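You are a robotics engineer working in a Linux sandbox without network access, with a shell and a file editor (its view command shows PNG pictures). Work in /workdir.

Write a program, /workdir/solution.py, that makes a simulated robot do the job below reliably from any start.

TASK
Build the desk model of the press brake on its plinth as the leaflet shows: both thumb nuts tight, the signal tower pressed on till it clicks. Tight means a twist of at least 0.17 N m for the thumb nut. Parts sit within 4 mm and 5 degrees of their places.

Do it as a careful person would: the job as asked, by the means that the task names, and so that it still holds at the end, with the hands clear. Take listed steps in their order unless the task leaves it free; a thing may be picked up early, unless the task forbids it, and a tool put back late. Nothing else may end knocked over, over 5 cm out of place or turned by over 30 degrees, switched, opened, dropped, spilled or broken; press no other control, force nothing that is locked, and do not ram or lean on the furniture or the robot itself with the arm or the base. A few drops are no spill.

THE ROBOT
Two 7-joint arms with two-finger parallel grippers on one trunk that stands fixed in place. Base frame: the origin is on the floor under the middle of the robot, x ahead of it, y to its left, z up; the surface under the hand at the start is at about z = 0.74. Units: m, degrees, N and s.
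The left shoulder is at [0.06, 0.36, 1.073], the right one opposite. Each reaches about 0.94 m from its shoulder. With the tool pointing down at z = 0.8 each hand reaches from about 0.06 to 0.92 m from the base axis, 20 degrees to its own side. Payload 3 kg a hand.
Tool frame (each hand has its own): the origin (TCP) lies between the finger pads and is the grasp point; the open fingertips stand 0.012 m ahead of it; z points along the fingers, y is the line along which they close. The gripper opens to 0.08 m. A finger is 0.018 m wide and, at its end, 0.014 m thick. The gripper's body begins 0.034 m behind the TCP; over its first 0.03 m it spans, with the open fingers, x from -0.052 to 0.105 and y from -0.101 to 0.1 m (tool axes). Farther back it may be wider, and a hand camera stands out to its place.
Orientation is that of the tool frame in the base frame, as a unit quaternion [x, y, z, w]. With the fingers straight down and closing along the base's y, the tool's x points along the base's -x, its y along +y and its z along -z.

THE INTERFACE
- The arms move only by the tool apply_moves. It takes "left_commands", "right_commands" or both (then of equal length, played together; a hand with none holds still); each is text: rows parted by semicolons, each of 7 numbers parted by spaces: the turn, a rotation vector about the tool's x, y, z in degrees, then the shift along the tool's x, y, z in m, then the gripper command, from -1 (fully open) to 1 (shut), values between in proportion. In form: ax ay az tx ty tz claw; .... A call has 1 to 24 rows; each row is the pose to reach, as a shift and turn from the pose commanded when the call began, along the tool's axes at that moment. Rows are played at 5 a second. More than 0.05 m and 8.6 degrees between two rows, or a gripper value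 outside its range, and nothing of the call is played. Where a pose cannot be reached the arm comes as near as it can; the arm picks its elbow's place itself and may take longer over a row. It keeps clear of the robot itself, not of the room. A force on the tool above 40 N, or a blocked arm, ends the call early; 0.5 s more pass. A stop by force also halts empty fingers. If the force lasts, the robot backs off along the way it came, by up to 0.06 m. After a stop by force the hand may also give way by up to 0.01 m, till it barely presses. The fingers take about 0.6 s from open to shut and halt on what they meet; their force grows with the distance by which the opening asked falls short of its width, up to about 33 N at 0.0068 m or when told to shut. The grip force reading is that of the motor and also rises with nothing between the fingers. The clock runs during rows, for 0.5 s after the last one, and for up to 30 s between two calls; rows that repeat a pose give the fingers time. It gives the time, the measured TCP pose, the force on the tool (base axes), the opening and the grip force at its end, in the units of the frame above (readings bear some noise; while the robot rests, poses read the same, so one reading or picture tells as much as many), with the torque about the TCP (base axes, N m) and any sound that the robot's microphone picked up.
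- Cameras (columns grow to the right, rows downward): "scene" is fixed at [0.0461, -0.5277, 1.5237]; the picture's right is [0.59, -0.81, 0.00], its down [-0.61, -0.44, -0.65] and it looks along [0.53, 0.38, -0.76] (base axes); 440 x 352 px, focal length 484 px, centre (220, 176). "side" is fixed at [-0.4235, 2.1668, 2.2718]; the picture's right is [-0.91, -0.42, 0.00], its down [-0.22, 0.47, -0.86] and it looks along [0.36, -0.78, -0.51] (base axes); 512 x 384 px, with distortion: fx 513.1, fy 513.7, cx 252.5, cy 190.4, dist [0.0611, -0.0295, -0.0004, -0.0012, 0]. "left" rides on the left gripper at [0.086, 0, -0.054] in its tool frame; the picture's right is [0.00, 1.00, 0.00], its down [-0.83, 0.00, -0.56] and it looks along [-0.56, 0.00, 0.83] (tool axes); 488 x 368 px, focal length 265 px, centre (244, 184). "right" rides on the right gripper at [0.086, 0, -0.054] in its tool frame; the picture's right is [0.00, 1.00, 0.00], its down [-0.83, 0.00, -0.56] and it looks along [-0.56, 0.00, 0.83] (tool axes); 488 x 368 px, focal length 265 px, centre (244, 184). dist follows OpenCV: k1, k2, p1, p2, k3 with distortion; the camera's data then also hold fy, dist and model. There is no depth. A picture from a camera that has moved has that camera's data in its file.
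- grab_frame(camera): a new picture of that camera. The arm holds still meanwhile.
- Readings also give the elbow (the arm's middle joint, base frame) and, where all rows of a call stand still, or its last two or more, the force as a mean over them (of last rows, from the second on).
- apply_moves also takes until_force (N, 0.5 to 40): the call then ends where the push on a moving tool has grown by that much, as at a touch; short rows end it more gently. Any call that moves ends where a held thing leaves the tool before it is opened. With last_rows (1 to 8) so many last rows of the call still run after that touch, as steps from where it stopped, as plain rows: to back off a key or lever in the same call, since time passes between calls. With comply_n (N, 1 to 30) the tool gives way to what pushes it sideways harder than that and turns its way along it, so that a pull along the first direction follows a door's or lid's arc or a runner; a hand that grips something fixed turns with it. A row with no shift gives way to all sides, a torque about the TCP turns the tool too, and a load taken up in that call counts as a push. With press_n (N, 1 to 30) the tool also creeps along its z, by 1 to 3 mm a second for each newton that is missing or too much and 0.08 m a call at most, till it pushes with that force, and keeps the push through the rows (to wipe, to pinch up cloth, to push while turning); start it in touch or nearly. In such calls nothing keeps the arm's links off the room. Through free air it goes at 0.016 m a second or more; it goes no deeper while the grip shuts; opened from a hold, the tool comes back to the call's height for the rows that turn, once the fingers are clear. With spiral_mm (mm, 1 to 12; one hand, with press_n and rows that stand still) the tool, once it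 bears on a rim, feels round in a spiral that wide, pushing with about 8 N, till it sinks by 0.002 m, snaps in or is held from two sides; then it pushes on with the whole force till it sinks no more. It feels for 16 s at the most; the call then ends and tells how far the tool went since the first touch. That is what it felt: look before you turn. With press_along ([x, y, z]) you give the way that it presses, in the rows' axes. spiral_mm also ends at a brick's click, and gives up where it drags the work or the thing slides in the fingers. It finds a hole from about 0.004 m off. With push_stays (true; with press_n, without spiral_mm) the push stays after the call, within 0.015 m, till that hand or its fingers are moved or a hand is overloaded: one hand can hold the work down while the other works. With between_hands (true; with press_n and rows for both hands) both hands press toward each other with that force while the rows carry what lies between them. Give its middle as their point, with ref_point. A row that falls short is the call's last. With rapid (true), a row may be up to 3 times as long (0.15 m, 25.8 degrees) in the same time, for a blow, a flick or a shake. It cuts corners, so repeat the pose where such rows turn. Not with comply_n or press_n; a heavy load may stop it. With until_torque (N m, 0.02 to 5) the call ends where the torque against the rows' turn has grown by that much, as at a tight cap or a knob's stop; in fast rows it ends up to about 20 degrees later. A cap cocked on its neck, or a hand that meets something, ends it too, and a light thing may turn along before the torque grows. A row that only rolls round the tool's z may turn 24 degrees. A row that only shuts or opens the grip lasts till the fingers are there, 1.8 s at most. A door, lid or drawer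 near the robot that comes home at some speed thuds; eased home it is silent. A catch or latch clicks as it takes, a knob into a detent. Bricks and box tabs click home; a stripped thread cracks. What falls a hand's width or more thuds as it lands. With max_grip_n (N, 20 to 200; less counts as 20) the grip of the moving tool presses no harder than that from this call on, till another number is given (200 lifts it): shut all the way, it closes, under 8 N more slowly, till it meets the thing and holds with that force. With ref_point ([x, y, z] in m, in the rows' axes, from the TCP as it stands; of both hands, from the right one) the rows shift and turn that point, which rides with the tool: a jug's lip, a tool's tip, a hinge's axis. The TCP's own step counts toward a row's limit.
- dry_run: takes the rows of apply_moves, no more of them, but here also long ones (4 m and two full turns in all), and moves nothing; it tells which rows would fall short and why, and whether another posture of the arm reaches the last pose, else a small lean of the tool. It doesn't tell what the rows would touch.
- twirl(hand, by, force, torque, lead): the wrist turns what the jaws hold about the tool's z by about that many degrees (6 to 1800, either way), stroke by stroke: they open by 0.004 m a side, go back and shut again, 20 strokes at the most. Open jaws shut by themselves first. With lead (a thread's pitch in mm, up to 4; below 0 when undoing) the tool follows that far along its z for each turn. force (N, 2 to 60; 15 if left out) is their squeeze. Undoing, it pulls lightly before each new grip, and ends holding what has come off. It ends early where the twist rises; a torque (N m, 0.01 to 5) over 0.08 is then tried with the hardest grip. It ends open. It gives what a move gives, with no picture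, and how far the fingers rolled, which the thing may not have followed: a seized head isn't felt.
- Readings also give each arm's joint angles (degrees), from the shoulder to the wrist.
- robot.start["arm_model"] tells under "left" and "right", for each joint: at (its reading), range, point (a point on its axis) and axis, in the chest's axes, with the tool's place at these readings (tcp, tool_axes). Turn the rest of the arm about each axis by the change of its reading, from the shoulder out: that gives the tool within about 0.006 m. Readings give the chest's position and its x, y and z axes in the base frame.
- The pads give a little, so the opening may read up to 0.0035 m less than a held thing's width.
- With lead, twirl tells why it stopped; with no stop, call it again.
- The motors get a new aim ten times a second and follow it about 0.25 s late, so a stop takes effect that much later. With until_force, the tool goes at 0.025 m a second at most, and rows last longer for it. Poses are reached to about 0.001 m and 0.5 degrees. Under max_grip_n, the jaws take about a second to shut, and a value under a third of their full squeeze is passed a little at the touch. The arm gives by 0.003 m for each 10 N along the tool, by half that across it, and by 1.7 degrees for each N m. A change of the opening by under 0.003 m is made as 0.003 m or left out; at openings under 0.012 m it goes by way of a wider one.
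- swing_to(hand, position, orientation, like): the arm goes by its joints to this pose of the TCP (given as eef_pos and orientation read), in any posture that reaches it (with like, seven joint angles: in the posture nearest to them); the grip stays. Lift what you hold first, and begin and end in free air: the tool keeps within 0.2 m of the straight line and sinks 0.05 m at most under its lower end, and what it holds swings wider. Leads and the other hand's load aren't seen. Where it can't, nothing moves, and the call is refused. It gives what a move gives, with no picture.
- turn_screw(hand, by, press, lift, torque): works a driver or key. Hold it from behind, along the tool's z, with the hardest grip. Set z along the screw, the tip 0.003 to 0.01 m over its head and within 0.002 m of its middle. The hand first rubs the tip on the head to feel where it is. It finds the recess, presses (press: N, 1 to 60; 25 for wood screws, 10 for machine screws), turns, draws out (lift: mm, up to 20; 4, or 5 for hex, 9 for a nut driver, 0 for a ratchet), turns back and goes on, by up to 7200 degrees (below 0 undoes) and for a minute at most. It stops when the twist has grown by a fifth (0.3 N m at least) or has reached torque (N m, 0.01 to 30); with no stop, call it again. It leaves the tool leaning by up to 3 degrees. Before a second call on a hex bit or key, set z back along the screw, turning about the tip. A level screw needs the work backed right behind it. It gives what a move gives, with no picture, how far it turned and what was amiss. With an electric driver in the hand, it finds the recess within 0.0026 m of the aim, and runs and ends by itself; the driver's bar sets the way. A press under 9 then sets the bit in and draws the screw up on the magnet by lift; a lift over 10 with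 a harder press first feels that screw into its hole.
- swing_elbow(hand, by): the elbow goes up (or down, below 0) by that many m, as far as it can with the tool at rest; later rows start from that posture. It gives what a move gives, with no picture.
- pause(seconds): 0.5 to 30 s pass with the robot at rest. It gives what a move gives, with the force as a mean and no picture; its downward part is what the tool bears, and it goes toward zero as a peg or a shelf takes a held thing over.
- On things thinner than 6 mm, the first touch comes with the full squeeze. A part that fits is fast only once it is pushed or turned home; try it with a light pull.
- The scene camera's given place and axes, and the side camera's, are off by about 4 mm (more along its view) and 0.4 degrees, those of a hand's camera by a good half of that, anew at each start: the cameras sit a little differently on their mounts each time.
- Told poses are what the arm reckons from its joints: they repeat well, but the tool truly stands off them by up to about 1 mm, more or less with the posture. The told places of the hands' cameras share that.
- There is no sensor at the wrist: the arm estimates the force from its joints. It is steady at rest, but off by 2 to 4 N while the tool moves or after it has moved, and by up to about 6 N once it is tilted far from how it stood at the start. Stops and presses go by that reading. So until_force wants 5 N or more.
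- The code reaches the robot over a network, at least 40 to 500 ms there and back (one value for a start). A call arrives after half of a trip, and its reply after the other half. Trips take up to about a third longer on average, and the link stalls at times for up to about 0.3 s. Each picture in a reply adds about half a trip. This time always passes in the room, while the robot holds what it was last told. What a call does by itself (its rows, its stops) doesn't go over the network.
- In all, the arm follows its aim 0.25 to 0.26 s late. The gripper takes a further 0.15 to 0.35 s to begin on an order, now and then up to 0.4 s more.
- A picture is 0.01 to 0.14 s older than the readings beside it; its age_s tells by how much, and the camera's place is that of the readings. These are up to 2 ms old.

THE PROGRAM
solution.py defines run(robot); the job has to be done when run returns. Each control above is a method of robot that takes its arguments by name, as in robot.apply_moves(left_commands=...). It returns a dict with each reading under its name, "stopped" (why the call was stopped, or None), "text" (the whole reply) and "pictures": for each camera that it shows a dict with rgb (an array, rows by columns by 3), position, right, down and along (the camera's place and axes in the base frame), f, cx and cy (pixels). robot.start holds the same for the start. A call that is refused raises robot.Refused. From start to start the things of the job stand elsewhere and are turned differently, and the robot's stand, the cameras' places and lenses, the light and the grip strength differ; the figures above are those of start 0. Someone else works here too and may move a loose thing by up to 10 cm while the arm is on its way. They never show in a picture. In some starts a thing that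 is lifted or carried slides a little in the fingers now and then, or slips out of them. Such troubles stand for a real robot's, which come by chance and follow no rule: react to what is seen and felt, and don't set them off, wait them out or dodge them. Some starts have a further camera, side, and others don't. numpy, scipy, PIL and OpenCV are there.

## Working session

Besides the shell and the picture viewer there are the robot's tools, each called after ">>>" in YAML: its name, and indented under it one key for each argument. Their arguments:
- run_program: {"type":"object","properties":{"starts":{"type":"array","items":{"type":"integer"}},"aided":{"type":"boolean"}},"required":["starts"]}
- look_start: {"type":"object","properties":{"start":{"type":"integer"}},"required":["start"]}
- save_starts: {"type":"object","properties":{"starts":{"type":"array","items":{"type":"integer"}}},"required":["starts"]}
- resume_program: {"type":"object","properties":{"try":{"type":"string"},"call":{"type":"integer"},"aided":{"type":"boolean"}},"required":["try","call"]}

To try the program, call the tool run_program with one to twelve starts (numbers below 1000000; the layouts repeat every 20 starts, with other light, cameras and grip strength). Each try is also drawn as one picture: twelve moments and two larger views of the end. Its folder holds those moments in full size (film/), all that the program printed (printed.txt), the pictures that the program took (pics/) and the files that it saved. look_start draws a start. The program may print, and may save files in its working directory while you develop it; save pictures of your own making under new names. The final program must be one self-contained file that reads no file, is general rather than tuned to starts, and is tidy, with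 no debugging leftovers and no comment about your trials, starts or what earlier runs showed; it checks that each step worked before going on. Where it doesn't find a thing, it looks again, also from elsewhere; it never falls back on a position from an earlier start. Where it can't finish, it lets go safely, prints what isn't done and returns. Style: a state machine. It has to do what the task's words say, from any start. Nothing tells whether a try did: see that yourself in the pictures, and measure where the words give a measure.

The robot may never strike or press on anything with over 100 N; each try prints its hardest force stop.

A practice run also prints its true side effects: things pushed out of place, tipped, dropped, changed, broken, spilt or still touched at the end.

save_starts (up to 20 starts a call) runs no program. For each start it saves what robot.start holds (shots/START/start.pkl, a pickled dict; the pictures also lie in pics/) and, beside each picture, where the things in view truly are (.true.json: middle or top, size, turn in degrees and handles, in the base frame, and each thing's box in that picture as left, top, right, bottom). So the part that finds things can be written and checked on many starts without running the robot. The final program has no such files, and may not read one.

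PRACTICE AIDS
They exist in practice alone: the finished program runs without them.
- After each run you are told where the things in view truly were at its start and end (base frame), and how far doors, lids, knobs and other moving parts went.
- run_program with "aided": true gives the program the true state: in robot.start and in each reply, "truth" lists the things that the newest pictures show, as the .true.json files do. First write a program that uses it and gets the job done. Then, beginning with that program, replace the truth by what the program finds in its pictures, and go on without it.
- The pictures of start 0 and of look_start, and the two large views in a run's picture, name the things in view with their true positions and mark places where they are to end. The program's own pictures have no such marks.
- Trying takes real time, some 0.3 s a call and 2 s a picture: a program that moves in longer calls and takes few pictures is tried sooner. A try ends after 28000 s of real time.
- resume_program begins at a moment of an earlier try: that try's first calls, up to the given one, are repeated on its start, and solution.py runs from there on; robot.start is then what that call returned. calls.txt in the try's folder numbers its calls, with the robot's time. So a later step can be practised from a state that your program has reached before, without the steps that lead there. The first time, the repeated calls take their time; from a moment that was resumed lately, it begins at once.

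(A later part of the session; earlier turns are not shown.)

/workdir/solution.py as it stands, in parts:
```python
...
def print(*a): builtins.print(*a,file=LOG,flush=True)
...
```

>>> run_program:
  starts: [0,1,4,5,6,9,10,13,15,18]
  aided: true

```text
start 0: the program ran to its end; ended at 265 s after 156 calls; force stops 0; side effects: none; picture: runs/008_start0/film.png
truly, at the start (base frame, m): model plinth middle [0.579, -0.025, 0.749], turned -84.0 degrees; model bed middle [0.63, 0.24, 0.772], turned -112.0 degrees; model die middle [0.756, -0.07, 0.748], turned 115.0 degrees; model back gauge middle [0.577, 0.261, 0.774], turned -112.0 degrees; side frame middle [0.627, -0.225, 0.815], turned -87.0 degrees; side frame middle [0.629, -0.275, 0.815], turned -87.0 degrees; tie bar middle [0.677, 0.221, 0.762], turned -112.0 degrees; model ram middle [0.722, 0.203, 0.775], turned -112.0 degrees; drive housing middle [0.441, -0.096, 0.76], turned -165.0 degrees; drive housing middle [0.463, 0.026, 0.76], turned -114.0 degrees; top cover middle [0.48, -0.341, 0.754], turned 159.0 degrees; fence post middle [0.611, -0.364, 0.796], turned -87.0 degrees; fence post middle [0.675, -0.361, 0.796], turned -87.0 degrees; fence panel middle [0.641, -0.321, 0.781], turned -87.0 degrees; thumb nut middle [0.475, -0.26, 0.747], turned -46.0 degrees; thumb nut middle [0.748, -0.377, 0.747], turned 77.0 degrees
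truly, at the end (base frame, m): model plinth middle [0.579, -0.025, 0.749], turned -84.0 degrees; model bed middle [0.623, 0.243, 0.772], turned -112.0 degrees; model die middle [0.756, -0.07, 0.748], turned 115.0 degrees; model back gauge middle [0.57, 0.264, 0.774], turned -112.0 degrees; side frame middle [0.627, -0.228, 0.815], turned -87.0 degrees; side frame middle [0.628, -0.278, 0.815], turned -87.0 degrees; tie bar middle [0.669, 0.224, 0.762], turned -112.0 degrees; model ram middle [0.716, 0.205, 0.775], turned -112.0 degrees; drive housing middle [0.44, -0.095, 0.76], turned -165.0 degrees; drive housing middle [0.463, 0.026, 0.76], turned -114.0 degrees; top cover middle [0.481, -0.342, 0.754], turned 159.0 degrees; fence post middle [0.611, -0.364, 0.796], turned -87.0 degrees; fence post middle [0.675, -0.361, 0.796], turned -87.0 degrees; fence panel middle [0.641, -0.321, 0.781], turned -87.0 degrees; thumb nut middle [0.474, -0.261, 0.747], turned -46.0 degrees; thumb nut middle [0.748, -0.377, 0.747], turned 77.0 degrees

start 1: the program ran to its end; ended at 279 s after 156 calls; force stops 0; side effects: none; picture: runs/008_start1/film.png
truly, at the start (base frame, m): model plinth middle [0.573, -0.079, 0.749], turned 134.0 degrees; model bed middle [0.571, 0.188, 0.772], turned -110.0 degrees; model die middle [0.37, -0.057, 0.748], turned 76.0 degrees; model back gauge middle [0.517, 0.208, 0.774], turned -110.0 degrees; side frame middle [0.556, -0.297, 0.815], turned -84.0 degrees; side frame middle [0.561, -0.347, 0.815], turned -84.0 degrees; tie bar middle [0.618, 0.17, 0.762], turned -110.0 degrees; model ram middle [0.664, 0.153, 0.775], turned -110.0 degrees; drive housing middle [0.419, 0.183, 0.76], turned 69.0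 degrees; drive housing middle [0.344, 0.168, 0.76], turned 69.0 degrees; top cover middle [0.406, -0.426, 0.754], turned -131.0 degrees; fence post middle [0.548, -0.437, 0.796], turned -84.0 degrees; fence post middle [0.612, -0.43, 0.796], turned -84.0 degrees; fence panel middle [0.575, -0.392, 0.781], turned -84.0 degrees; thumb nut middle [0.695, -0.27, 0.747], turned -131.0 degrees; thumb nut middle [0.428, 0.012, 0.747], turned 91.0 degrees
truly, at the end (base frame, m): model plinth middle [0.572, -0.079, 0.749], turned 134.0 degrees; model bed middle [0.564, 0.191, 0.772], turned -110.0 degrees; model die middle [0.37, -0.057, 0.748], turned 76.0 degrees; model back gauge middle [0.51, 0.21, 0.774], turned -110.0 degrees; side frame middle [0.555, -0.298, 0.815], turned -84.0 degrees; side frame middle [0.562, -0.35, 0.815], turned -84.0 degrees; tie bar middle [0.611, 0.173, 0.762], turned -110.0 degrees; model ram middle [0.657, 0.155, 0.775], turned -110.0 degrees; drive housing middle [0.419, 0.183, 0.76], turned 69.0 degrees; drive housing middle [0.344, 0.168, 0.76], turned 69.0 degrees; top cover middle [0.405, -0.427, 0.754], turned -131.0 degrees; fence post middle [0.548, -0.436, 0.796], turned -84.0 degrees; fence post middle [0.612, -0.429, 0.796], turned -84.0 degrees; fence panel middle [0.575, -0.391, 0.781], turned -84.0 degrees; thumb nut middle [0.695, -0.27, 0.747], turned -131.0 degrees; thumb nut middle [0.428, 0.012, 0.747], turned 91.0 degrees

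start 4: the program ran to its end; ended at 334 s after 156 calls; force stops 0; side effects: none; picture: runs/008_start4/film.png
truly, at the start (base frame, m): model plinth middle [0.669, -0.057, 0.749], turned 96.0 degrees; model bed middle [0.638, 0.264, 0.772], turned -111.0 degrees; model die middle [0.473, 0.282, 0.748], turned 143.0 degrees; model back gauge middle [0.585, 0.284, 0.774], turned -111.0 degrees; side frame middle [0.7, -0.219, 0.815], turned -85.0 degrees; side frame middle [0.705, -0.269, 0.815], turned -85.0 degrees; tie bar middle [0.684, 0.246, 0.762], turned -111.0 degrees; model ram middle [0.731, 0.228, 0.775], turned -111.0 degrees; drive housing middle [0.439, 0.023, 0.76], turned 120.0 degrees; drive housing middle [0.49, 0.167, 0.76], turned 38.0 degrees; top cover middle [0.513, -0.465, 0.754], turned -146.0 degrees; fence post middle [0.689, -0.359, 0.796], turned -85.0 degrees; fence post middle [0.753, -0.354, 0.796], turned -85.0 degrees; fence panel middle [0.717, -0.315, 0.781], turned -85.0 degrees; thumb nut middle [0.772, 0.037, 0.747], turned 25.0 degrees; thumb nut middle [0.47, -0.041, 0.747], turned 71.0 degrees
truly, at the end (base frame, m): model plinth middle [0.669, -0.057, 0.749], turned 96.0 degrees; model bed middle [0.631, 0.267, 0.772], turned -111.0 degrees; model die middle [0.474, 0.281, 0.748], turned 143.0 degrees; model back gauge middle [0.578, 0.286, 0.774], turned -111.0 degrees; side frame middle [0.7, -0.217, 0.815], turned -85.0 degrees; side frame middle [0.679, -0.268, 0.812], turned -77.0 degrees; tie bar middle [0.677, 0.246, 0.762], turned -111.0 degrees; model ram middle [0.724, 0.23, 0.775], turned -111.0 degrees; drive housing middle [0.438, 0.023, 0.76], turned 120.0 degrees; drive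 housing middle [0.49, 0.167, 0.76], turned 38.0 degrees; top cover middle [0.512, -0.465, 0.754], turned -146.0 degrees; fence post middle [0.689, -0.359, 0.796], turned -85.0 degrees; fence post middle [0.753, -0.353, 0.796], turned -85.0 degrees; fence panel middle [0.718, -0.318, 0.781], turned -85.0 degrees; thumb nut middle [0.772, 0.037, 0.747], turned 25.0 degrees; thumb nut middle [0.47, -0.041, 0.747], turned 71.0 degrees

start 5: the program ran to its end; ended at 325 s after 174 calls; force stops 0; side effects: none; picture: runs/008_start5/film.png
truly, at the start (base frame, m): model plinth middle [0.664, 0.049, 0.749], turned -159.0 degrees; model bed middle [0.675, 0.345, 0.772], turned -121.0 degrees; model die middle [0.474, 0.167, 0.748], turned -100.0 degrees; model back gauge middle [0.627, 0.375, 0.774], turned -121.0 degrees; side frame middle [0.744, -0.14, 0.815], turned -96.0 degrees; side frame middle [0.738, -0.189, 0.815], turned -96.0 degrees; tie bar middle [0.718, 0.319, 0.762], turned -121.0 degrees; model ram middle [0.76, 0.293, 0.775], turned -121.0 degrees; drive housing middle [0.53, 0.235, 0.76], turned -137.0 degrees; drive housing middle [0.49, 0.082, 0.76], turned -134.0 degrees; top cover middle [0.578, -0.143, 0.754], turned -86.0 degrees; fence post middle [0.706, -0.275, 0.796], turned -96.0 degrees; fence post middle [0.769, -0.282, 0.796], turned -96.0 degrees; fence panel middle [0.742, -0.237, 0.781], turned -96.0 degrees; thumb nut middle [0.455, -0.12, 0.747], turned 67.0 degrees; thumb nut middle [0.466, -0.216, 0.747], turned -25.0 degrees
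truly, at the end (base frame, m): model plinth middle [0.664, 0.049, 0.749], turned -159.0 degrees; model bed middle [0.671, 0.348, 0.772], turned -121.0 degrees; model die middle [0.474, 0.168, 0.748], turned -100.0 degrees; model back gauge middle [0.622, 0.377, 0.774], turned -121.0 degrees; side frame middle [0.743, -0.14, 0.815], turned -96.0 degrees; side frame middle [0.739, -0.19, 0.815], turned -96.0 degrees; tie bar middle [0.713, 0.321, 0.762], turned -121.0 degrees; model ram middle [0.756, 0.295, 0.775], turned -121.0 degrees; drive housing middle [0.531, 0.234, 0.76], turned -137.0 degrees; drive housing middle [0.49, 0.082, 0.76], turned -134.0 degrees; top cover middle [0.579, -0.142, 0.754], turned -86.0 degrees; fence post middle [0.706, -0.274, 0.796], turned -96.0 degrees; fence post middle [0.77, -0.281, 0.796], turned -96.0 degrees; fence panel middle [0.742, -0.236, 0.781], turned -96.0 degrees; thumb nut middle [0.456, -0.119, 0.747], turned 67.0 degrees; thumb nut middle [0.466, -0.216, 0.747], turned -25.0 degrees

start 6: the program ran to its end; ended at 235 s after 140 calls; force stops 0; side effects: none; picture: runs/008_start6/film.png
truly, at the start (base frame, m): model plinth middle [0.662, -0.014, 0.749], turned 91.0 degrees; model bed middle [0.644, 0.238, 0.772], turned -72.0 degrees; model die middle [0.508, -0.19, 0.748], turned -148.0 degrees; model back gauge middle [0.59, 0.22, 0.774], turned -72.0 degrees; side frame middle [0.676, -0.223, 0.815], turned -90.0 degrees; side frame middle [0.676, -0.273, 0.815], turned -90.0 degrees; tie bar middle [0.691, 0.253, 0.762], turned -72.0 degrees; model ram middle [0.738, 0.269, 0.775], turned -72.0 degrees; drive housing middle [0.779, 0.087, 0.76], turned 88.0 degrees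; drive housing middle [0.809, 0.015, 0.76], turned -83.0 degrees; top cover middle [0.49, -0.349, 0.754], turned -108.0 degrees; fence post middle [0.653, -0.362, 0.796], turned -90.0 degrees; fence post middle [0.717, -0.362, 0.796], turned -90.0 degrees; fence panel middle [0.685, -0.32, 0.781], turned -90.0 degrees; thumb nut middle [0.772, -0.095, 0.747], turned -6.0 degrees; thumb nut middle [0.788, -0.411, 0.747], turned -166.0 degrees
truly, at the end (base frame, m): model plinth middle [0.662, -0.014, 0.749], turned 91.0 degrees; model bed middle [0.637, 0.235, 0.773], turned -72.0 degrees; model die middle [0.508, -0.19, 0.748], turned -148.0 degrees; model back gauge middle [0.584, 0.219, 0.774], turned -72.0 degrees; side frame middle [0.676, -0.223, 0.815], turned -90.0 degrees; side frame middle [0.676, -0.274, 0.815], turned -90.0 degrees; tie bar middle [0.685, 0.253, 0.762], turned -72.0 degrees; model ram middle [0.732, 0.267, 0.775], turned -72.0 degrees; drive housing middle [0.779, 0.087, 0.76], turned 88.0 degrees; drive housing middle [0.809, 0.015, 0.76], turned -83.0 degrees; top cover middle [0.49, -0.35, 0.754], turned -108.0 degrees; fence post middle [0.653, -0.359, 0.796], turned -90.0 degrees; fence post middle [0.717, -0.36, 0.796], turned -90.0 degrees; fence panel middle [0.685, -0.318, 0.781], turned -90.0 degrees; thumb nut middle [0.772, -0.095, 0.747], turned -6.0 degrees; thumb nut middle [0.788, -0.411, 0.747], turned -166.0 degrees

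start 9: the program ran to its end; ended at 337 s after 173 calls; force stops 0; side effects: none; picture: runs/008_start9/film.png
truly, at the start (base frame, m): model plinth middle [0.682, 0.009, 0.749], turned 97.0 degrees; model bed middle [0.686, 0.3, 0.772], turned -83.0 degrees; model die middle [0.522, 0.079, 0.748], turned -160.0 degrees; model back gauge middle [0.63, 0.294, 0.774], turned -83.0 degrees; side frame middle [0.761, -0.187, 0.815], turned -89.0 degrees; side frame middle [0.761, -0.237, 0.815], turned -89.0 degrees; tie bar middle [0.736, 0.306, 0.762], turned -83.0 degrees; model ram middle [0.785, 0.311, 0.775], turned -83.0 degrees; drive housing middle [0.538, -0.14, 0.76], turned -154.0 degrees; drive housing middle [0.5, -0.004, 0.76], turned -116.0 degrees; top cover middle [0.578, -0.351, 0.754], turned 151.0 degrees; fence post middle [0.74, -0.326, 0.796], turned -89.0 degrees; fence post middle [0.804, -0.325, 0.796], turned -89.0 degrees; fence panel middle [0.771, -0.284, 0.781], turned -89.0 degrees; thumb nut middle [0.532, 0.159, 0.747], turned -166.0 degrees; thumb nut middle [0.788, -0.043, 0.747], turned 89.0 degrees
truly, at the end (base frame, m): model plinth middle [0.682, 0.009, 0.749], turned 97.0 degrees; model bed middle [0.68, 0.299, 0.772], turned -83.0 degrees; model die middle [0.523, 0.078, 0.748], turned -160.0 degrees; model back gauge middle [0.623, 0.293, 0.774], turned -83.0 degrees; side frame middle [0.76, -0.188, 0.815], turned -89.0 degrees; side frame middle [0.762, -0.24, 0.815], turned -89.0 degrees; tie bar middle [0.725, 0.306, 0.772], turned -83.0 degrees; model ram middle [0.779, 0.312, 0.775], turned -83.0 degrees; drive housing middle [0.538, -0.14, 0.76], turned -154.0 degrees; drive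 housing middle [0.5, -0.004, 0.76], turned -116.0 degrees; top cover middle [0.578, -0.352, 0.754], turned 151.0 degrees; fence post middle [0.74, -0.325, 0.796], turned -89.0 degrees; fence post middle [0.804, -0.324, 0.796], turned -89.0 degrees; fence panel middle [0.771, -0.283, 0.781], turned -89.0 degrees; thumb nut middle [0.531, 0.158, 0.747], turned -167.0 degrees; thumb nut middle [0.788, -0.043, 0.747], turned 89.0 degrees

start 10: the program ran to its end; ended at 300 s after 175 calls; force stops 0; side effects: none; picture: runs/008_start10/film.png
truly, at the start (base frame, m): model plinth middle [0.682, 0.004, 0.749], turned -61.0 degrees; model bed middle [0.635, 0.255, 0.772], turned -90.0 degrees; model die middle [0.478, 0.182, 0.748], turned 62.0 degrees; model back gauge middle [0.578, 0.255, 0.774], turned -90.0 degrees; side frame middle [0.668, -0.177, 0.815], turned -102.0 degrees; side frame middle [0.657, -0.226, 0.815], turned -102.0 degrees; tie bar middle [0.685, 0.255, 0.762], turned -90.0 degrees; model ram middle [0.734, 0.255, 0.775], turned -90.0 degrees; drive housing middle [0.507, 0.021, 0.76], turned -161.0 degrees; drive housing middle [0.456, -0.014, 0.76], turned -64.0 degrees; top cover middle [0.482, -0.139, 0.754], turned 166.0 degrees; fence post middle [0.616, -0.308, 0.796], turned -102.0 degrees; fence post middle [0.679, -0.321, 0.796], turned -102.0 degrees; fence panel middle [0.656, -0.274, 0.781], turned -102.0 degrees; thumb nut middle [0.443, -0.229, 0.747], turned 94.0 degrees; thumb nut middle [0.634, -0.399, 0.747], turned 142.0 degrees
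truly, at the end (base frame, m): model plinth middle [0.682, 0.004, 0.749], turned -61.0 degrees; model bed middle [0.629, 0.255, 0.772], turned -90.0 degrees; model die middle [0.478, 0.182, 0.748], turned 62.0 degrees; model back gauge middle [0.572, 0.255, 0.774], turned -90.0 degrees; side frame middle [0.638, -0.124, 0.759], turned -151.0 degrees; side frame middle [0.657, -0.225, 0.815], turned -102.0 degrees; tie bar middle [0.679, 0.255, 0.762], turned -90.0 degrees; model ram middle [0.73, 0.256, 0.775], turned -90.0 degrees; drive housing middle [0.508, 0.022, 0.76], turned -162.0 degrees; drive housing middle [0.456, -0.014, 0.76], turned -64.0 degrees; top cover middle [0.483, -0.139, 0.754], turned 166.0 degrees; fence post middle [0.616, -0.308, 0.796], turned -102.0 degrees; fence post middle [0.679, -0.321, 0.796], turned -102.0 degrees; fence panel middle [0.656, -0.273, 0.781], turned -102.0 degrees; thumb nut middle [0.444, -0.229, 0.747], turned 94.0 degrees; thumb nut middle [0.634, -0.399, 0.747], turned 142.0 degrees

start 13: the program ran to its end; ended at 319 s after 156 calls; force stops 0; side effects: none; picture: runs/008_start13/film.png
truly, at the start (base frame, m): model plinth middle [0.579, -0.05, 0.749], turned -66.0 degrees; model bed middle [0.578, 0.212, 0.772], turned -91.0 degrees; model die middle [0.396, -0.034, 0.748], turned -54.0 degrees; model back gauge middle [0.522, 0.213, 0.774], turned -91.0 degrees; side frame middle [0.628, -0.248, 0.815], turned -91.0 degrees; side frame middle [0.627, -0.298, 0.815], turned -91.0 degrees; tie bar middle [0.628, 0.212, 0.762], turned -91.0 degrees; model ram middle [0.678, 0.211, 0.775], turned -91.0 degrees; drive housing middle [0.462, 0.121, 0.76], turned -69.0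 degrees; drive housing middle [0.718, -0.077, 0.76], turned -83.0 degrees; top cover middle [0.474, -0.281, 0.754], turned 166.0 degrees; fence post middle [0.602, -0.386, 0.796], turned -91.0 degrees; fence post middle [0.666, -0.387, 0.796], turned -91.0 degrees; fence panel middle [0.635, -0.345, 0.781], turned -91.0 degrees; thumb nut middle [0.709, -0.011, 0.747], turned 92.0 degrees; thumb nut middle [0.493, -0.384, 0.747], turned 61.0 degrees
truly, at the end (base frame, m): model plinth middle [0.578, -0.05, 0.749], turned -66.0 degrees; model bed middle [0.571, 0.212, 0.772], turned -91.0 degrees; model die middle [0.396, -0.033, 0.748], turned -54.0 degrees; model back gauge middle [0.515, 0.213, 0.774], turned -91.0 degrees; side frame middle [0.589, -0.21, 0.76], turned -83.0 degrees; side frame middle [0.603, -0.247, 0.762], turned -83.0 degrees; tie bar middle [0.621, 0.211, 0.762], turned -91.0 degrees; model ram middle [0.672, 0.211, 0.775], turned -91.0 degrees; drive housing middle [0.463, 0.121, 0.76], turned -70.0 degrees; drive housing middle [0.718, -0.077, 0.76], turned -83.0 degrees; top cover middle [0.474, -0.281, 0.754], turned 166.0 degrees; fence post middle [0.602, -0.385, 0.796], turned -91.0 degrees; fence post middle [0.666, -0.387, 0.796], turned -91.0 degrees; fence panel middle [0.635, -0.344, 0.781], turned -91.0 degrees; thumb nut middle [0.709, -0.011, 0.747], turned 92.0 degrees; thumb nut middle [0.493, -0.384, 0.747], turned 61.0 degrees

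start 15: the program ran to its end; ended at 259 s after 140 calls; force stops 2, the hardest at 52 N; side effects: none; picture: runs/008_start15/film.png
truly, at the start (base frame, m): model plinth middle [0.617, -0.003, 0.749], turned -55.0 degrees; model bed middle [0.703, 0.29, 0.772], turned -90.0 degrees; model die middle [0.784, 0.075, 0.748], turned -80.0 degrees; model back gauge middle [0.646, 0.291, 0.774], turned -90.0 degrees; side frame middle [0.681, -0.219, 0.815], turned -94.0 degrees; side frame middle [0.677, -0.269, 0.815], turned -94.0 degrees; tie bar middle [0.753, 0.29, 0.762], turned -90.0 degrees; model ram middle [0.802, 0.29, 0.775], turned -90.0 degrees; drive housing middle [0.565, 0.238, 0.76], turned 135.0 degrees; drive housing middle [0.423, -0.103, 0.76], turned 110.0 degrees; top cover middle [0.5, -0.222, 0.754], turned 145.0 degrees; fence post middle [0.648, -0.356, 0.796], turned -94.0 degrees; fence post middle [0.712, -0.36, 0.796], turned -94.0 degrees; fence panel middle [0.683, -0.316, 0.781], turned -94.0 degrees; thumb nut middle [0.476, -0.11, 0.747], turned 85.0 degrees; thumb nut middle [0.808, -0.092, 0.747], turned -37.0 degrees
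truly, at the end (base frame, m): model plinth middle [0.617, -0.003, 0.749], turned -55.0 degrees; model bed middle [0.697, 0.29, 0.772], turned -90.0 degrees; model die middle [0.784, 0.075, 0.748], turned -80.0 degrees; model back gauge middle [0.641, 0.289, 0.774], turned -90.0 degrees; side frame middle [0.65, -0.179, 0.76], turned -86.0 degrees; side frame middle [0.676, -0.273, 0.815], turned -94.0 degrees; tie bar middle [0.748, 0.29, 0.762], turned -90.0 degrees; model ram middle [0.797, 0.29, 0.775], turned -90.0 degrees; drive housing middle [0.565, 0.238, 0.76], turned 135.0 degrees; drive housing middle [0.418, -0.102, 0.76], turned 106.0 degrees; top cover middle [0.501, -0.223, 0.754], turned 145.0 degrees; fence post middle [0.648, -0.356, 0.796], turned -94.0 degrees; fence post middle [0.712, -0.36, 0.796], turned -94.0 degrees; fence panel middle [0.683, -0.316, 0.781], turned -94.0 degrees; thumb nut middle [0.476, -0.11, 0.747], turned 85.0 degrees; thumb nut middle [0.808, -0.092, 0.747], turned -37.0 degrees

start 18: the program ran to its end; ended at 291 s after 157 calls; force stops 0; side effects: none; picture: runs/008_start18/film.png
truly, at the start (base frame, m): model plinth middle [0.597, -0.04, 0.749], turned -90.0 degrees; model bed middle [0.588, 0.197, 0.772], turned -98.0 degrees; model die middle [0.703, -0.1, 0.748], turned 62.0 degrees; model back gauge middle [0.532, 0.205, 0.774], turned -98.0 degrees; side frame middle [0.665, -0.22, 0.815], turned -78.0 degrees; side frame middle [0.675, -0.269, 0.815], turned -78.0 degrees; tie bar middle [0.638, 0.19, 0.762], turned -98.0 degrees; model ram middle [0.687, 0.183, 0.775], turned -98.0 degrees; drive housing middle [0.448, 0.136, 0.76], turned 111.0 degrees; drive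 housing middle [0.489, -0.02, 0.76], turned -172.0 degrees; top cover middle [0.454, -0.302, 0.754], turned -112.0 degrees; fence post middle [0.671, -0.36, 0.796], turned -78.0 degrees; fence post middle [0.733, -0.347, 0.796], turned -78.0 degrees; fence panel middle [0.694, -0.312, 0.781], turned -78.0 degrees; thumb nut middle [0.485, -0.111, 0.747], turned -67.0 degrees; thumb nut middle [0.406, 0.049, 0.747], turned 81.0 degrees
truly, at the end (base frame, m): model plinth middle [0.597, -0.04, 0.749], turned -90.0 degrees; model bed middle [0.581, 0.198, 0.772], turned -98.0 degrees; model die middle [0.703, -0.1, 0.748], turned 62.0 degrees; model back gauge middle [0.525, 0.205, 0.774], turned -98.0 degrees; side frame middle [0.624, -0.187, 0.76], turned -72.0 degrees; side frame middle [0.676, -0.27, 0.815], turned -78.0 degrees; tie bar middle [0.631, 0.193, 0.762], turned -98.0 degrees; model ram middle [0.681, 0.185, 0.775], turned -98.0 degrees; drive housing middle [0.448, 0.137, 0.76], turned 111.0 degrees; drive housing middle [0.489, -0.02, 0.76], turned -172.0 degrees; top cover middle [0.455, -0.301, 0.754], turned -112.0 degrees; fence post middle [0.671, -0.36, 0.796], turned -78.0 degrees; fence post middle [0.733, -0.347, 0.796], turned -78.0 degrees; fence panel middle [0.694, -0.312, 0.781], turned -78.0 degrees; thumb nut middle [0.484, -0.111, 0.747], turned -67.0 degrees; thumb nut middle [0.406, 0.049, 0.747], turned 81.0 degrees
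```

```bash
cd /workdir; python3 - <<'E'
import glob,re,numpy as np
for f in sorted(glob.glob('runs/008_*/log.txt')):
    print(f);name=None;prev=None
    for l in open(f):
        l=l.rstrip()
        m=re.match(r'   (\w+) ([\d.]+) \[(.*?)\] (\d+) (\S+) (\S+) (.*)',l)
        if m:
            v=np.array(m[3].split(),float);t=int(m[4])
            if m[1] not in('grip','in') and (np.abs(v-prev[0]).max()>1.5 or abs(t-prev[1])>1) and np.abs(prev[0]).max()<70: print('  ',name,m[1],m[2],prev,v,t,m[5],m[6],m[7][:200])
            prev=(v,t)
        elif 'MOVED' in l: print('  ',name,l)
        elif 'DRAG' in l: print('  ',l[:150])
        elif l[:5] not in('stopp','short'): name=l
E
```

```text
runs/008_start0/log.txt
   DRAG 18 0.003 [0.5736, -0.0241, 0.7703] [9.1, 0.4, 17.1] [0.579, -0.025, 0.749] -84.0 [0.579, -0.025, 0.749] -84.0 []
   DRAG 18 0.003 [0.5615, -0.024, 0.7703] [8.0, 1.7, 26.7] [0.579, -0.025, 0.749] -84.0 [0.579, -0.025, 0.749] -84.0 []
   DRAG 18 0.003 [0.5502, -0.0235, 0.7703] [9.7, 0.7, 20.6] [0.579, -0.025, 0.749] -84.0 [0.579, -0.025, 0.749] -84.0 []
runs/008_start1/log.txt
   DRAG 18 0.001 [0.5661, -0.078, 0.7704] [3.4, 8.9, 19.8] [0.573, -0.079, 0.749] 134.0 [0.573, -0.079, 0.749] 134.0 []
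   DRAG 18 0.001 [0.5553, -0.0763, 0.7704] [2.5, 10.3, 21.5] [0.573, -0.079, 0.749] 134.0 [0.573, -0.079, 0.749] 134.0 []
   DRAG 18 0.001 [0.5418, -0.0769, 0.7706] [2.8, 10.4, 20.3] [0.572, -0.079, 0.749] 134.0 [0.573, -0.079, 0.749] 134.0 []
runs/008_start10/log.txt
   model ram up 153.2 (array([-0., -1., 29.]), 0) [  0.   1. 174.] 0 0.0 18.2 []
   DRAG 10 0.003 [0.6736, 0.0055, 0.77] [5.1, 4.4, 8.6] [0.682, 0.004, 0.749] -61.0 [0.682, 0.004, 0.749] -61.0 []
   DRAG 10 0.003 [0.6626, 0.0062, 0.7702] [4.6, 0.8, 13.3] [0.682, 0.004, 0.749] -61.0 [0.682, 0.004, 0.749] -61.0 []
   DRAG 10 0.003 [0.6504, 0.0058, 0.7702] [6.9, 3.8, 10.4] [0.682, 0.004, 0.749] -61.0 [0.682, 0.004, 0.749] -61.0 []
runs/008_start13/log.txt
   tie bar back 156.9 (array([-1.,  1., 16.]), 0) [ 1.  1. 16.] 0 0.0026 21.2 []
   top cover down 229.6 (array([-0.,  1.,  3.]), 0) [0. 1. 9.] 0 0.0336 21.4 []
   drive housing carry 288.9 (array([-1., -0., 16.]), 0) [-0. -0. 20.] 0 0.0296 20.5 []
   DRAG 18 0.003 [0.5738, -0.0492, 0.7703] [8.3, 1.3, 15.8] [0.579, -0.05, 0.749] -66.0 [0.579, -0.05, 0.749] -66.0 []
   DRAG 18 0.003 [0.5613, -0.0485, 0.7702] [6.4, 4.4, 19.7] [0.579, -0.05, 0.749] -66.0 [0.579, -0.05, 0.749] -66.0 []
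   DRAG 18 0.003 [0.5502, -0.0487, 0.7702] [9.8, 3.2, 20.5] [0.579, -0.05, 0.749] -66.0 [0.579, -0.05, 0.749] -66.0 []
runs/008_start15/log.txt
   model bed carry 48.1 (array([-0., -0., 17.]), 0) [-0. -0. 22.] 0 0.0023 24.2 []
   thumb nut up30 221.9 (array([ 0., -3., 44.]), 0) [-1. -0. 41.] 0 0.0 19.0 []
   thumb nut up 224.0 (array([-1., -0., 41.]), 0) [  0.   1. 303.] 0 0.0 18.8 []
   DRAG 18 0.001 [0.6108, -0.0008, 0.7698] [8.0, 4.1, 17.9] [0.617, -0.003, 0.749] -55.0 [0.617, -0.003, 0.749] -55.0 []
   DRAG 18 0.001 [0.5988, -0.0005, 0.77] [10.6, 4.6, 12.3] [0.617, -0.003, 0.749] -55.0 [0.617, -0.003, 0.749] -55.0 []
   DRAG 18 0.001 [0.5872, -0.0007, 0.7698] [7.9, 4.3, 16.2] [0.617, -0.003, 0.749] -55.0 [0.617, -0.003, 0.749] -55.0 []
runs/008_start18/log.txt
   model back gauge up30 14.4 (array([ 0.,  6., 25.]), 0) [-1.  6. 23.] 0 0.0027 40.2 []
   model back gauge up 16.5 (array([-1.,  6., 23.]), 0) [ 1.  6. 24.] 0 0.0027 39.9 []
   tie bar up30 131.6 (array([ 0., -0., 17.]), 0) [-2.  0. 45.] 0 0.0 31.1 ['stopped in row 6 (left hand): the held thing left the tool; the commanded pose is now the measured one']
   tie bar up 133.8 (array([-2.,  0., 45.]), 0) [ -2.   0. 288.] 0 0.0 30.8 []
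   model ram up30 159.1 (array([ 0., -0., 28.]), 0) [-0. -1. 57.] 2 0.0 30.6 ['stopped in row 7 (left hand): the held thing left the tool; the commanded pose is now the measured one']
   model ram up 161.2 (array([-0., -1., 57.]), 2) [ -1.  -1. 276.] 2 0.0 30.9 []
   top cover back 201.3 (array([-0.,  1.,  2.]), 1) [-0. -0.  8.] 0 0.0335 39.2 []
   DRAG 18 0.001 [0.5925, -0.0404, 0.7703] [12.7, 1.0, 18.4] [0.597, -0.04, 0.749] -90.0 [0.597, -0.04, 0.749] -90.0 []
   DRAG 18 0.001 [0.5805, -0.0404, 0.7702] [10.7, 0.2, 18.9] [0.597, -0.04, 0.749] -90.0 [0.597, -0.04, 0.749] -90.0 []
   DRAG 18 0.001 [0.5678, -0.0398, 0.7703] [11.7, -0.2, 17.5] [0.597, -0.04, 0.749] -90.0 [0.597, -0.04, 0.749] -90.0 []
runs/008_start4/log.txt
   tie bar back 164.1 (array([ 1., -1., 15.]), 0) [ 1.  1. 15.] 0 0.0024 32.7 []
   DRAG 18 0.001 [0.6637, -0.0569, 0.7699] [9.6, 0.1, 17.7] [0.669, -0.057, 0.749] 96.0 [0.669, -0.057, 0.749] 96.0 []
   DRAG 18 0.001 [0.653, -0.0566, 0.7699] [12.1, 1.8, 17.3] [0.669, -0.057, 0.749] 96.0 [0.669, -0.057, 0.749] 96.0 []
   DRAG 18 0.001 [0.6412, -0.0565, 0.7699] [12.5, 1.9, 17.1] [0.669, -0.057, 0.749] 96.0 [0.669, -0.057, 0.749] 96.0 []
runs/008_start5/log.txt
   DRAG 10 0.001 [0.6543, 0.048, 0.7698] [2.9, -0.5, 9.7] [0.664, 0.049, 0.749] -159.0 [0.664, 0.049, 0.749] -159.0 []
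   DRAG 10 0.001 [0.642, 0.0472, 0.7702] [3.1, -1.8, 10.8] [0.664, 0.049, 0.749] -159.0 [0.664, 0.049, 0.749] -159.0 []
   DRAG 10 0.001 [0.6301, 0.0479, 0.77] [2.5, -1.3, 8.9] [0.664, 0.049, 0.749] -159.0 [0.664, 0.049, 0.749] -159.0 []
runs/008_start6/log.txt
   DRAG 10 0.003 [0.6541, -0.0144, 0.7702] [6.7, 1.3, 8.8] [0.662, -0.014, 0.749] 91.0 [0.662, -0.014, 0.749] 91.0 []
   DRAG 10 0.003 [0.6429, -0.0142, 0.7702] [7.3, 0.8, 8.8] [0.662, -0.014, 0.749] 91.0 [0.662, -0.014, 0.749] 91.0 []
   DRAG 10 0.003 [0.6308, -0.014, 0.7701] [5.6, 2.4, 10.7] [0.662, -0.014, 0.749] 91.0 [0.662, -0.014, 0.749] 91.0 []
runs/008_start9/log.txt
   DRAG 10 0.003 [0.6726, 0.0091, 0.7702] [7.4, 3.0, 9.6] [0.682, 0.009, 0.749] 97.0 [0.682, 0.009, 0.749] 97.0 []
   DRAG 10 0.003 [0.6603, 0.0091, 0.7702] [5.9, 1.1, 9.2] [0.682, 0.009, 0.749] 97.0 [0.682, 0.009, 0.749] 97.0 []
   DRAG 10 0.003 [0.6496, 0.0091, 0.7702] [7.2, 2.2, 10.9] [0.682, 0.009, 0.749] 97.0 [0.682, 0.009, 0.749] 97.0 []
```

```bash
cd /workdir && ls && ls src dev tools runs | head -80 && cat src/a_geom.py
```

```text
dev
pics
runs
shots
solution.py
src
start0
tools
view
dev:
base0.py
cal11.npy
kin0.py

runs:
002_start0
003_start11
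004_start11
005_start11
006_start11
006_start31
006_start51
006_start71
007_start11
008_start0
008_start1
008_start10
008_start13
008_start15
008_start18
008_start4
008_start5
008_start6
008_start9

src:
a_geom.py

tools:
cal0.py
geo.py
leaf.py
mont.py
partview.py
"""Builds the desk model of the press brake, step by step as its leaflet shows."""

import cv2
import numpy as np
from scipy.spatial.transform import Rotation

MM = 0.001
UP = np.array([0.0, 0.0, 1.0])


# ---------------------------------------------------------------- poses (4 x 4 matrices)

def pose(position=(0, 0, 0), rotation=None):
    result = np.eye(4)
    result[:3, 3] = position
    if rotation is not None:
        result[:3, :3] = rotation
    return result


def shift(x=0.0, y=0.0, z=0.0):
    return pose((x, y, z))


def turn(axis, degrees):
    c, s = np.cos(np.radians(degrees)), np.sin(np.radians(degrees))
    i, j = {"x": (1, 2), "y": (2, 0), "z": (0, 1)}[axis]
    result = np.eye(4)
    result[i, i], result[i, j], result[j, i], result[j, j] = c, -s, s, c
    return result


def inverse(frame):
    return pose(-frame[:3, :3].T @ frame[:3, 3], frame[:3, :3].T)


def apply(frame, points):
    return np.asarray(points) @ frame[:3, :3].T + frame[:3, 3]


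def nudge(vector):
    """The pose for a shift (m) and a rotation vector (rad)."""
    return pose(vector[:3], Rotation.from_rotvec(vector[3:6]).as_matrix())


def offset(frame):
    """The shift and the rotation vector of a pose."""
    return np.r_[frame[:3, 3], Rotation.from_matrix(frame[:3, :3]).as_rotvec()]


def gap(first, second):
    """Distance (m) and angle (degrees) between two poses."""
    change = offset(inverse(first) @ second)
    return np.linalg.norm(change[:3]), np.degrees(np.linalg.norm(change[3:]))


def heading(frame):
    return np.degrees(np.arctan2(frame[1, 0] - frame[0, 1], frame[0, 0] + frame[1, 1]))


def lean(frame):
    return np.degrees(np.arccos(np.clip(frame[2, 2], -1, 1)))


def wrap(degrees, period=360.0):
    return (degrees + period / 2) % period - period / 2


def unit(vectors):
    return vectors / np.maximum(np.linalg.norm(vectors, axis=-1, keepdims=True), 1e-12)


# ---------------------------------------------------------------- shapes

class Prism:
    """Outlines (mm; inner ones are holes) drawn out along one axis from low to high."""

    def __init__(self, axis, low, high, *outlines, colour=None):
        self.order = {"x": [1, 2, 0], "y": [0, 2, 1], "z": [0, 1, 2]}[axis]
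        self.low, self.high, self.colour = low * MM, high * MM, colour
        self.loops = [np.array(outline, float) * MM for outline in outlines]
        self.starts = np.vstack(self.loops)
        self.sides = np.vstack([np.roll(loop, -1, 0) - loop for loop in self.loops])
        self.before = np.vstack([loop - np.roll(loop, 1, 0) for loop in self.loops])
        self.corners = np.vstack([self.lift(self.starts, self.low), self.lift(self.starts, self.high)])

    def lift(self, flat, height):
        points = np.empty((len(flat), 3))
        points[:, self.order[:2]] = flat
        points[:, self.order[2]] = height
        return points

    def encloses(self, flat):
        rel = flat[:, None] - self.starts
        spans = (rel[..., 1] < 0) != (rel[..., 1] < self.sides[:, 1])
        left = (rel[..., 0] * self.sides[:, 1] - rel[..., 1] * self.sides[:, 0]) * self.sides[:, 1] < 0
        return (spans & left).sum(1) % 2 == 1

    def hides(self, points, eye):
        """Which of the lines from the points to the eye pass through the prism."""
        rays = eye - points
        rays = np.where(np.abs(rays) < 1e-9, 1e-9, rays)
        near, far = (self.corners.min(0) - points) / rays, (self.corners.max(0) - points) / rays
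        enter = np.maximum(np.minimum(near, far).max(1), 0.002)
        leave = np.minimum(np.maximum(near, far).min(1), 1.0)
        hidden = leave - enter > 1e-4
        if hidden.any():
            first = (points + rays * (enter + 2e-5)[:, None])[hidden][:, self.order[:2]]
            run = (rays * (leave - enter - 4e-5)[:, None])[hidden][:, self.order[:2]][:, None]
            rel = self.starts - first[:, None]
            cross = run[..., 0] * self.sides[:, 1] - run[..., 1] * self.sides[:, 0] + 1e-18
            on_ray = (rel[..., 0] * self.sides[:, 1] - rel[..., 1] * self.sides[:, 0]) / cross
            on_side = (rel[..., 0] * run[..., 1] - rel[..., 1] * run[..., 0]) / cross
            crosses = ((on_ray > 0) & (on_ray < 1) & (on_side >= 0) & (on_side <= 1)).any(1)
            hidden[hidden] = crosses | self.encloses(first)
        return hidden

    def edges(self, eye, spacing):
        """Points and directions along the creases and along the outline as the eye sees it."""
        counts = np.maximum(1, np.round(np.linalg.norm(self.sides, axis=1) / spacing)).astype(int)
        side = np.repeat(np.arange(len(counts)), counts)
        part = (np.arange(len(side)) - np.repeat(np.cumsum(counts) - counts, counts) + 0.5) / counts[side]
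        flat = self.starts[side] + self.sides[side] * part[:, None]
        points = [self.lift(flat, self.low), self.lift(flat, self.high)]
        steps = [self.lift(self.sides[side] / counts[side, None], 0)] * 2
        sight = eye[self.order[:2]] - self.starts
        facing = [s[:, 0] * sight[:, 1] - s[:, 1] * sight[:, 0] for s in (self.sides, self.before)]
        sharp = (unit(self.sides) * unit(self.before)).sum(1) < 0.8
        uprights = self.starts[sharp | (facing[0] * facing[1] < 0)]
        count = max(1, round((self.high - self.low) / spacing))
        length = (self.high - self.low) / count
        for k in range(count):
            points.append(self.lift(uprights, self.low + (k + 0.5) * length))
            steps.append(self.lift(uprights * 0, length))
        return np.vstack(points), np.vstack(steps)


def rectangle(x0, x1, y0, y1):
    return [(x0, y0), (x1, y0), (x1, y1), (x0, y1)]


def circle(radius, x=0.0, y=0.0):
    angles = np.arange(24) * np.pi / 12
    return np.c_[x + 1.005 * radius * np.cos(angles), y + 1.005 * radius * np.sin(angles)]


def mirrored(half):
    return half + [(-x, y) for x, y in reversed(half)]


def block(x0, x1, y0, y1, z0, z1, colour=None):
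    return Prism("z", z0, z1, rectangle(x0, x1, y0, y1), colour=colour)
```

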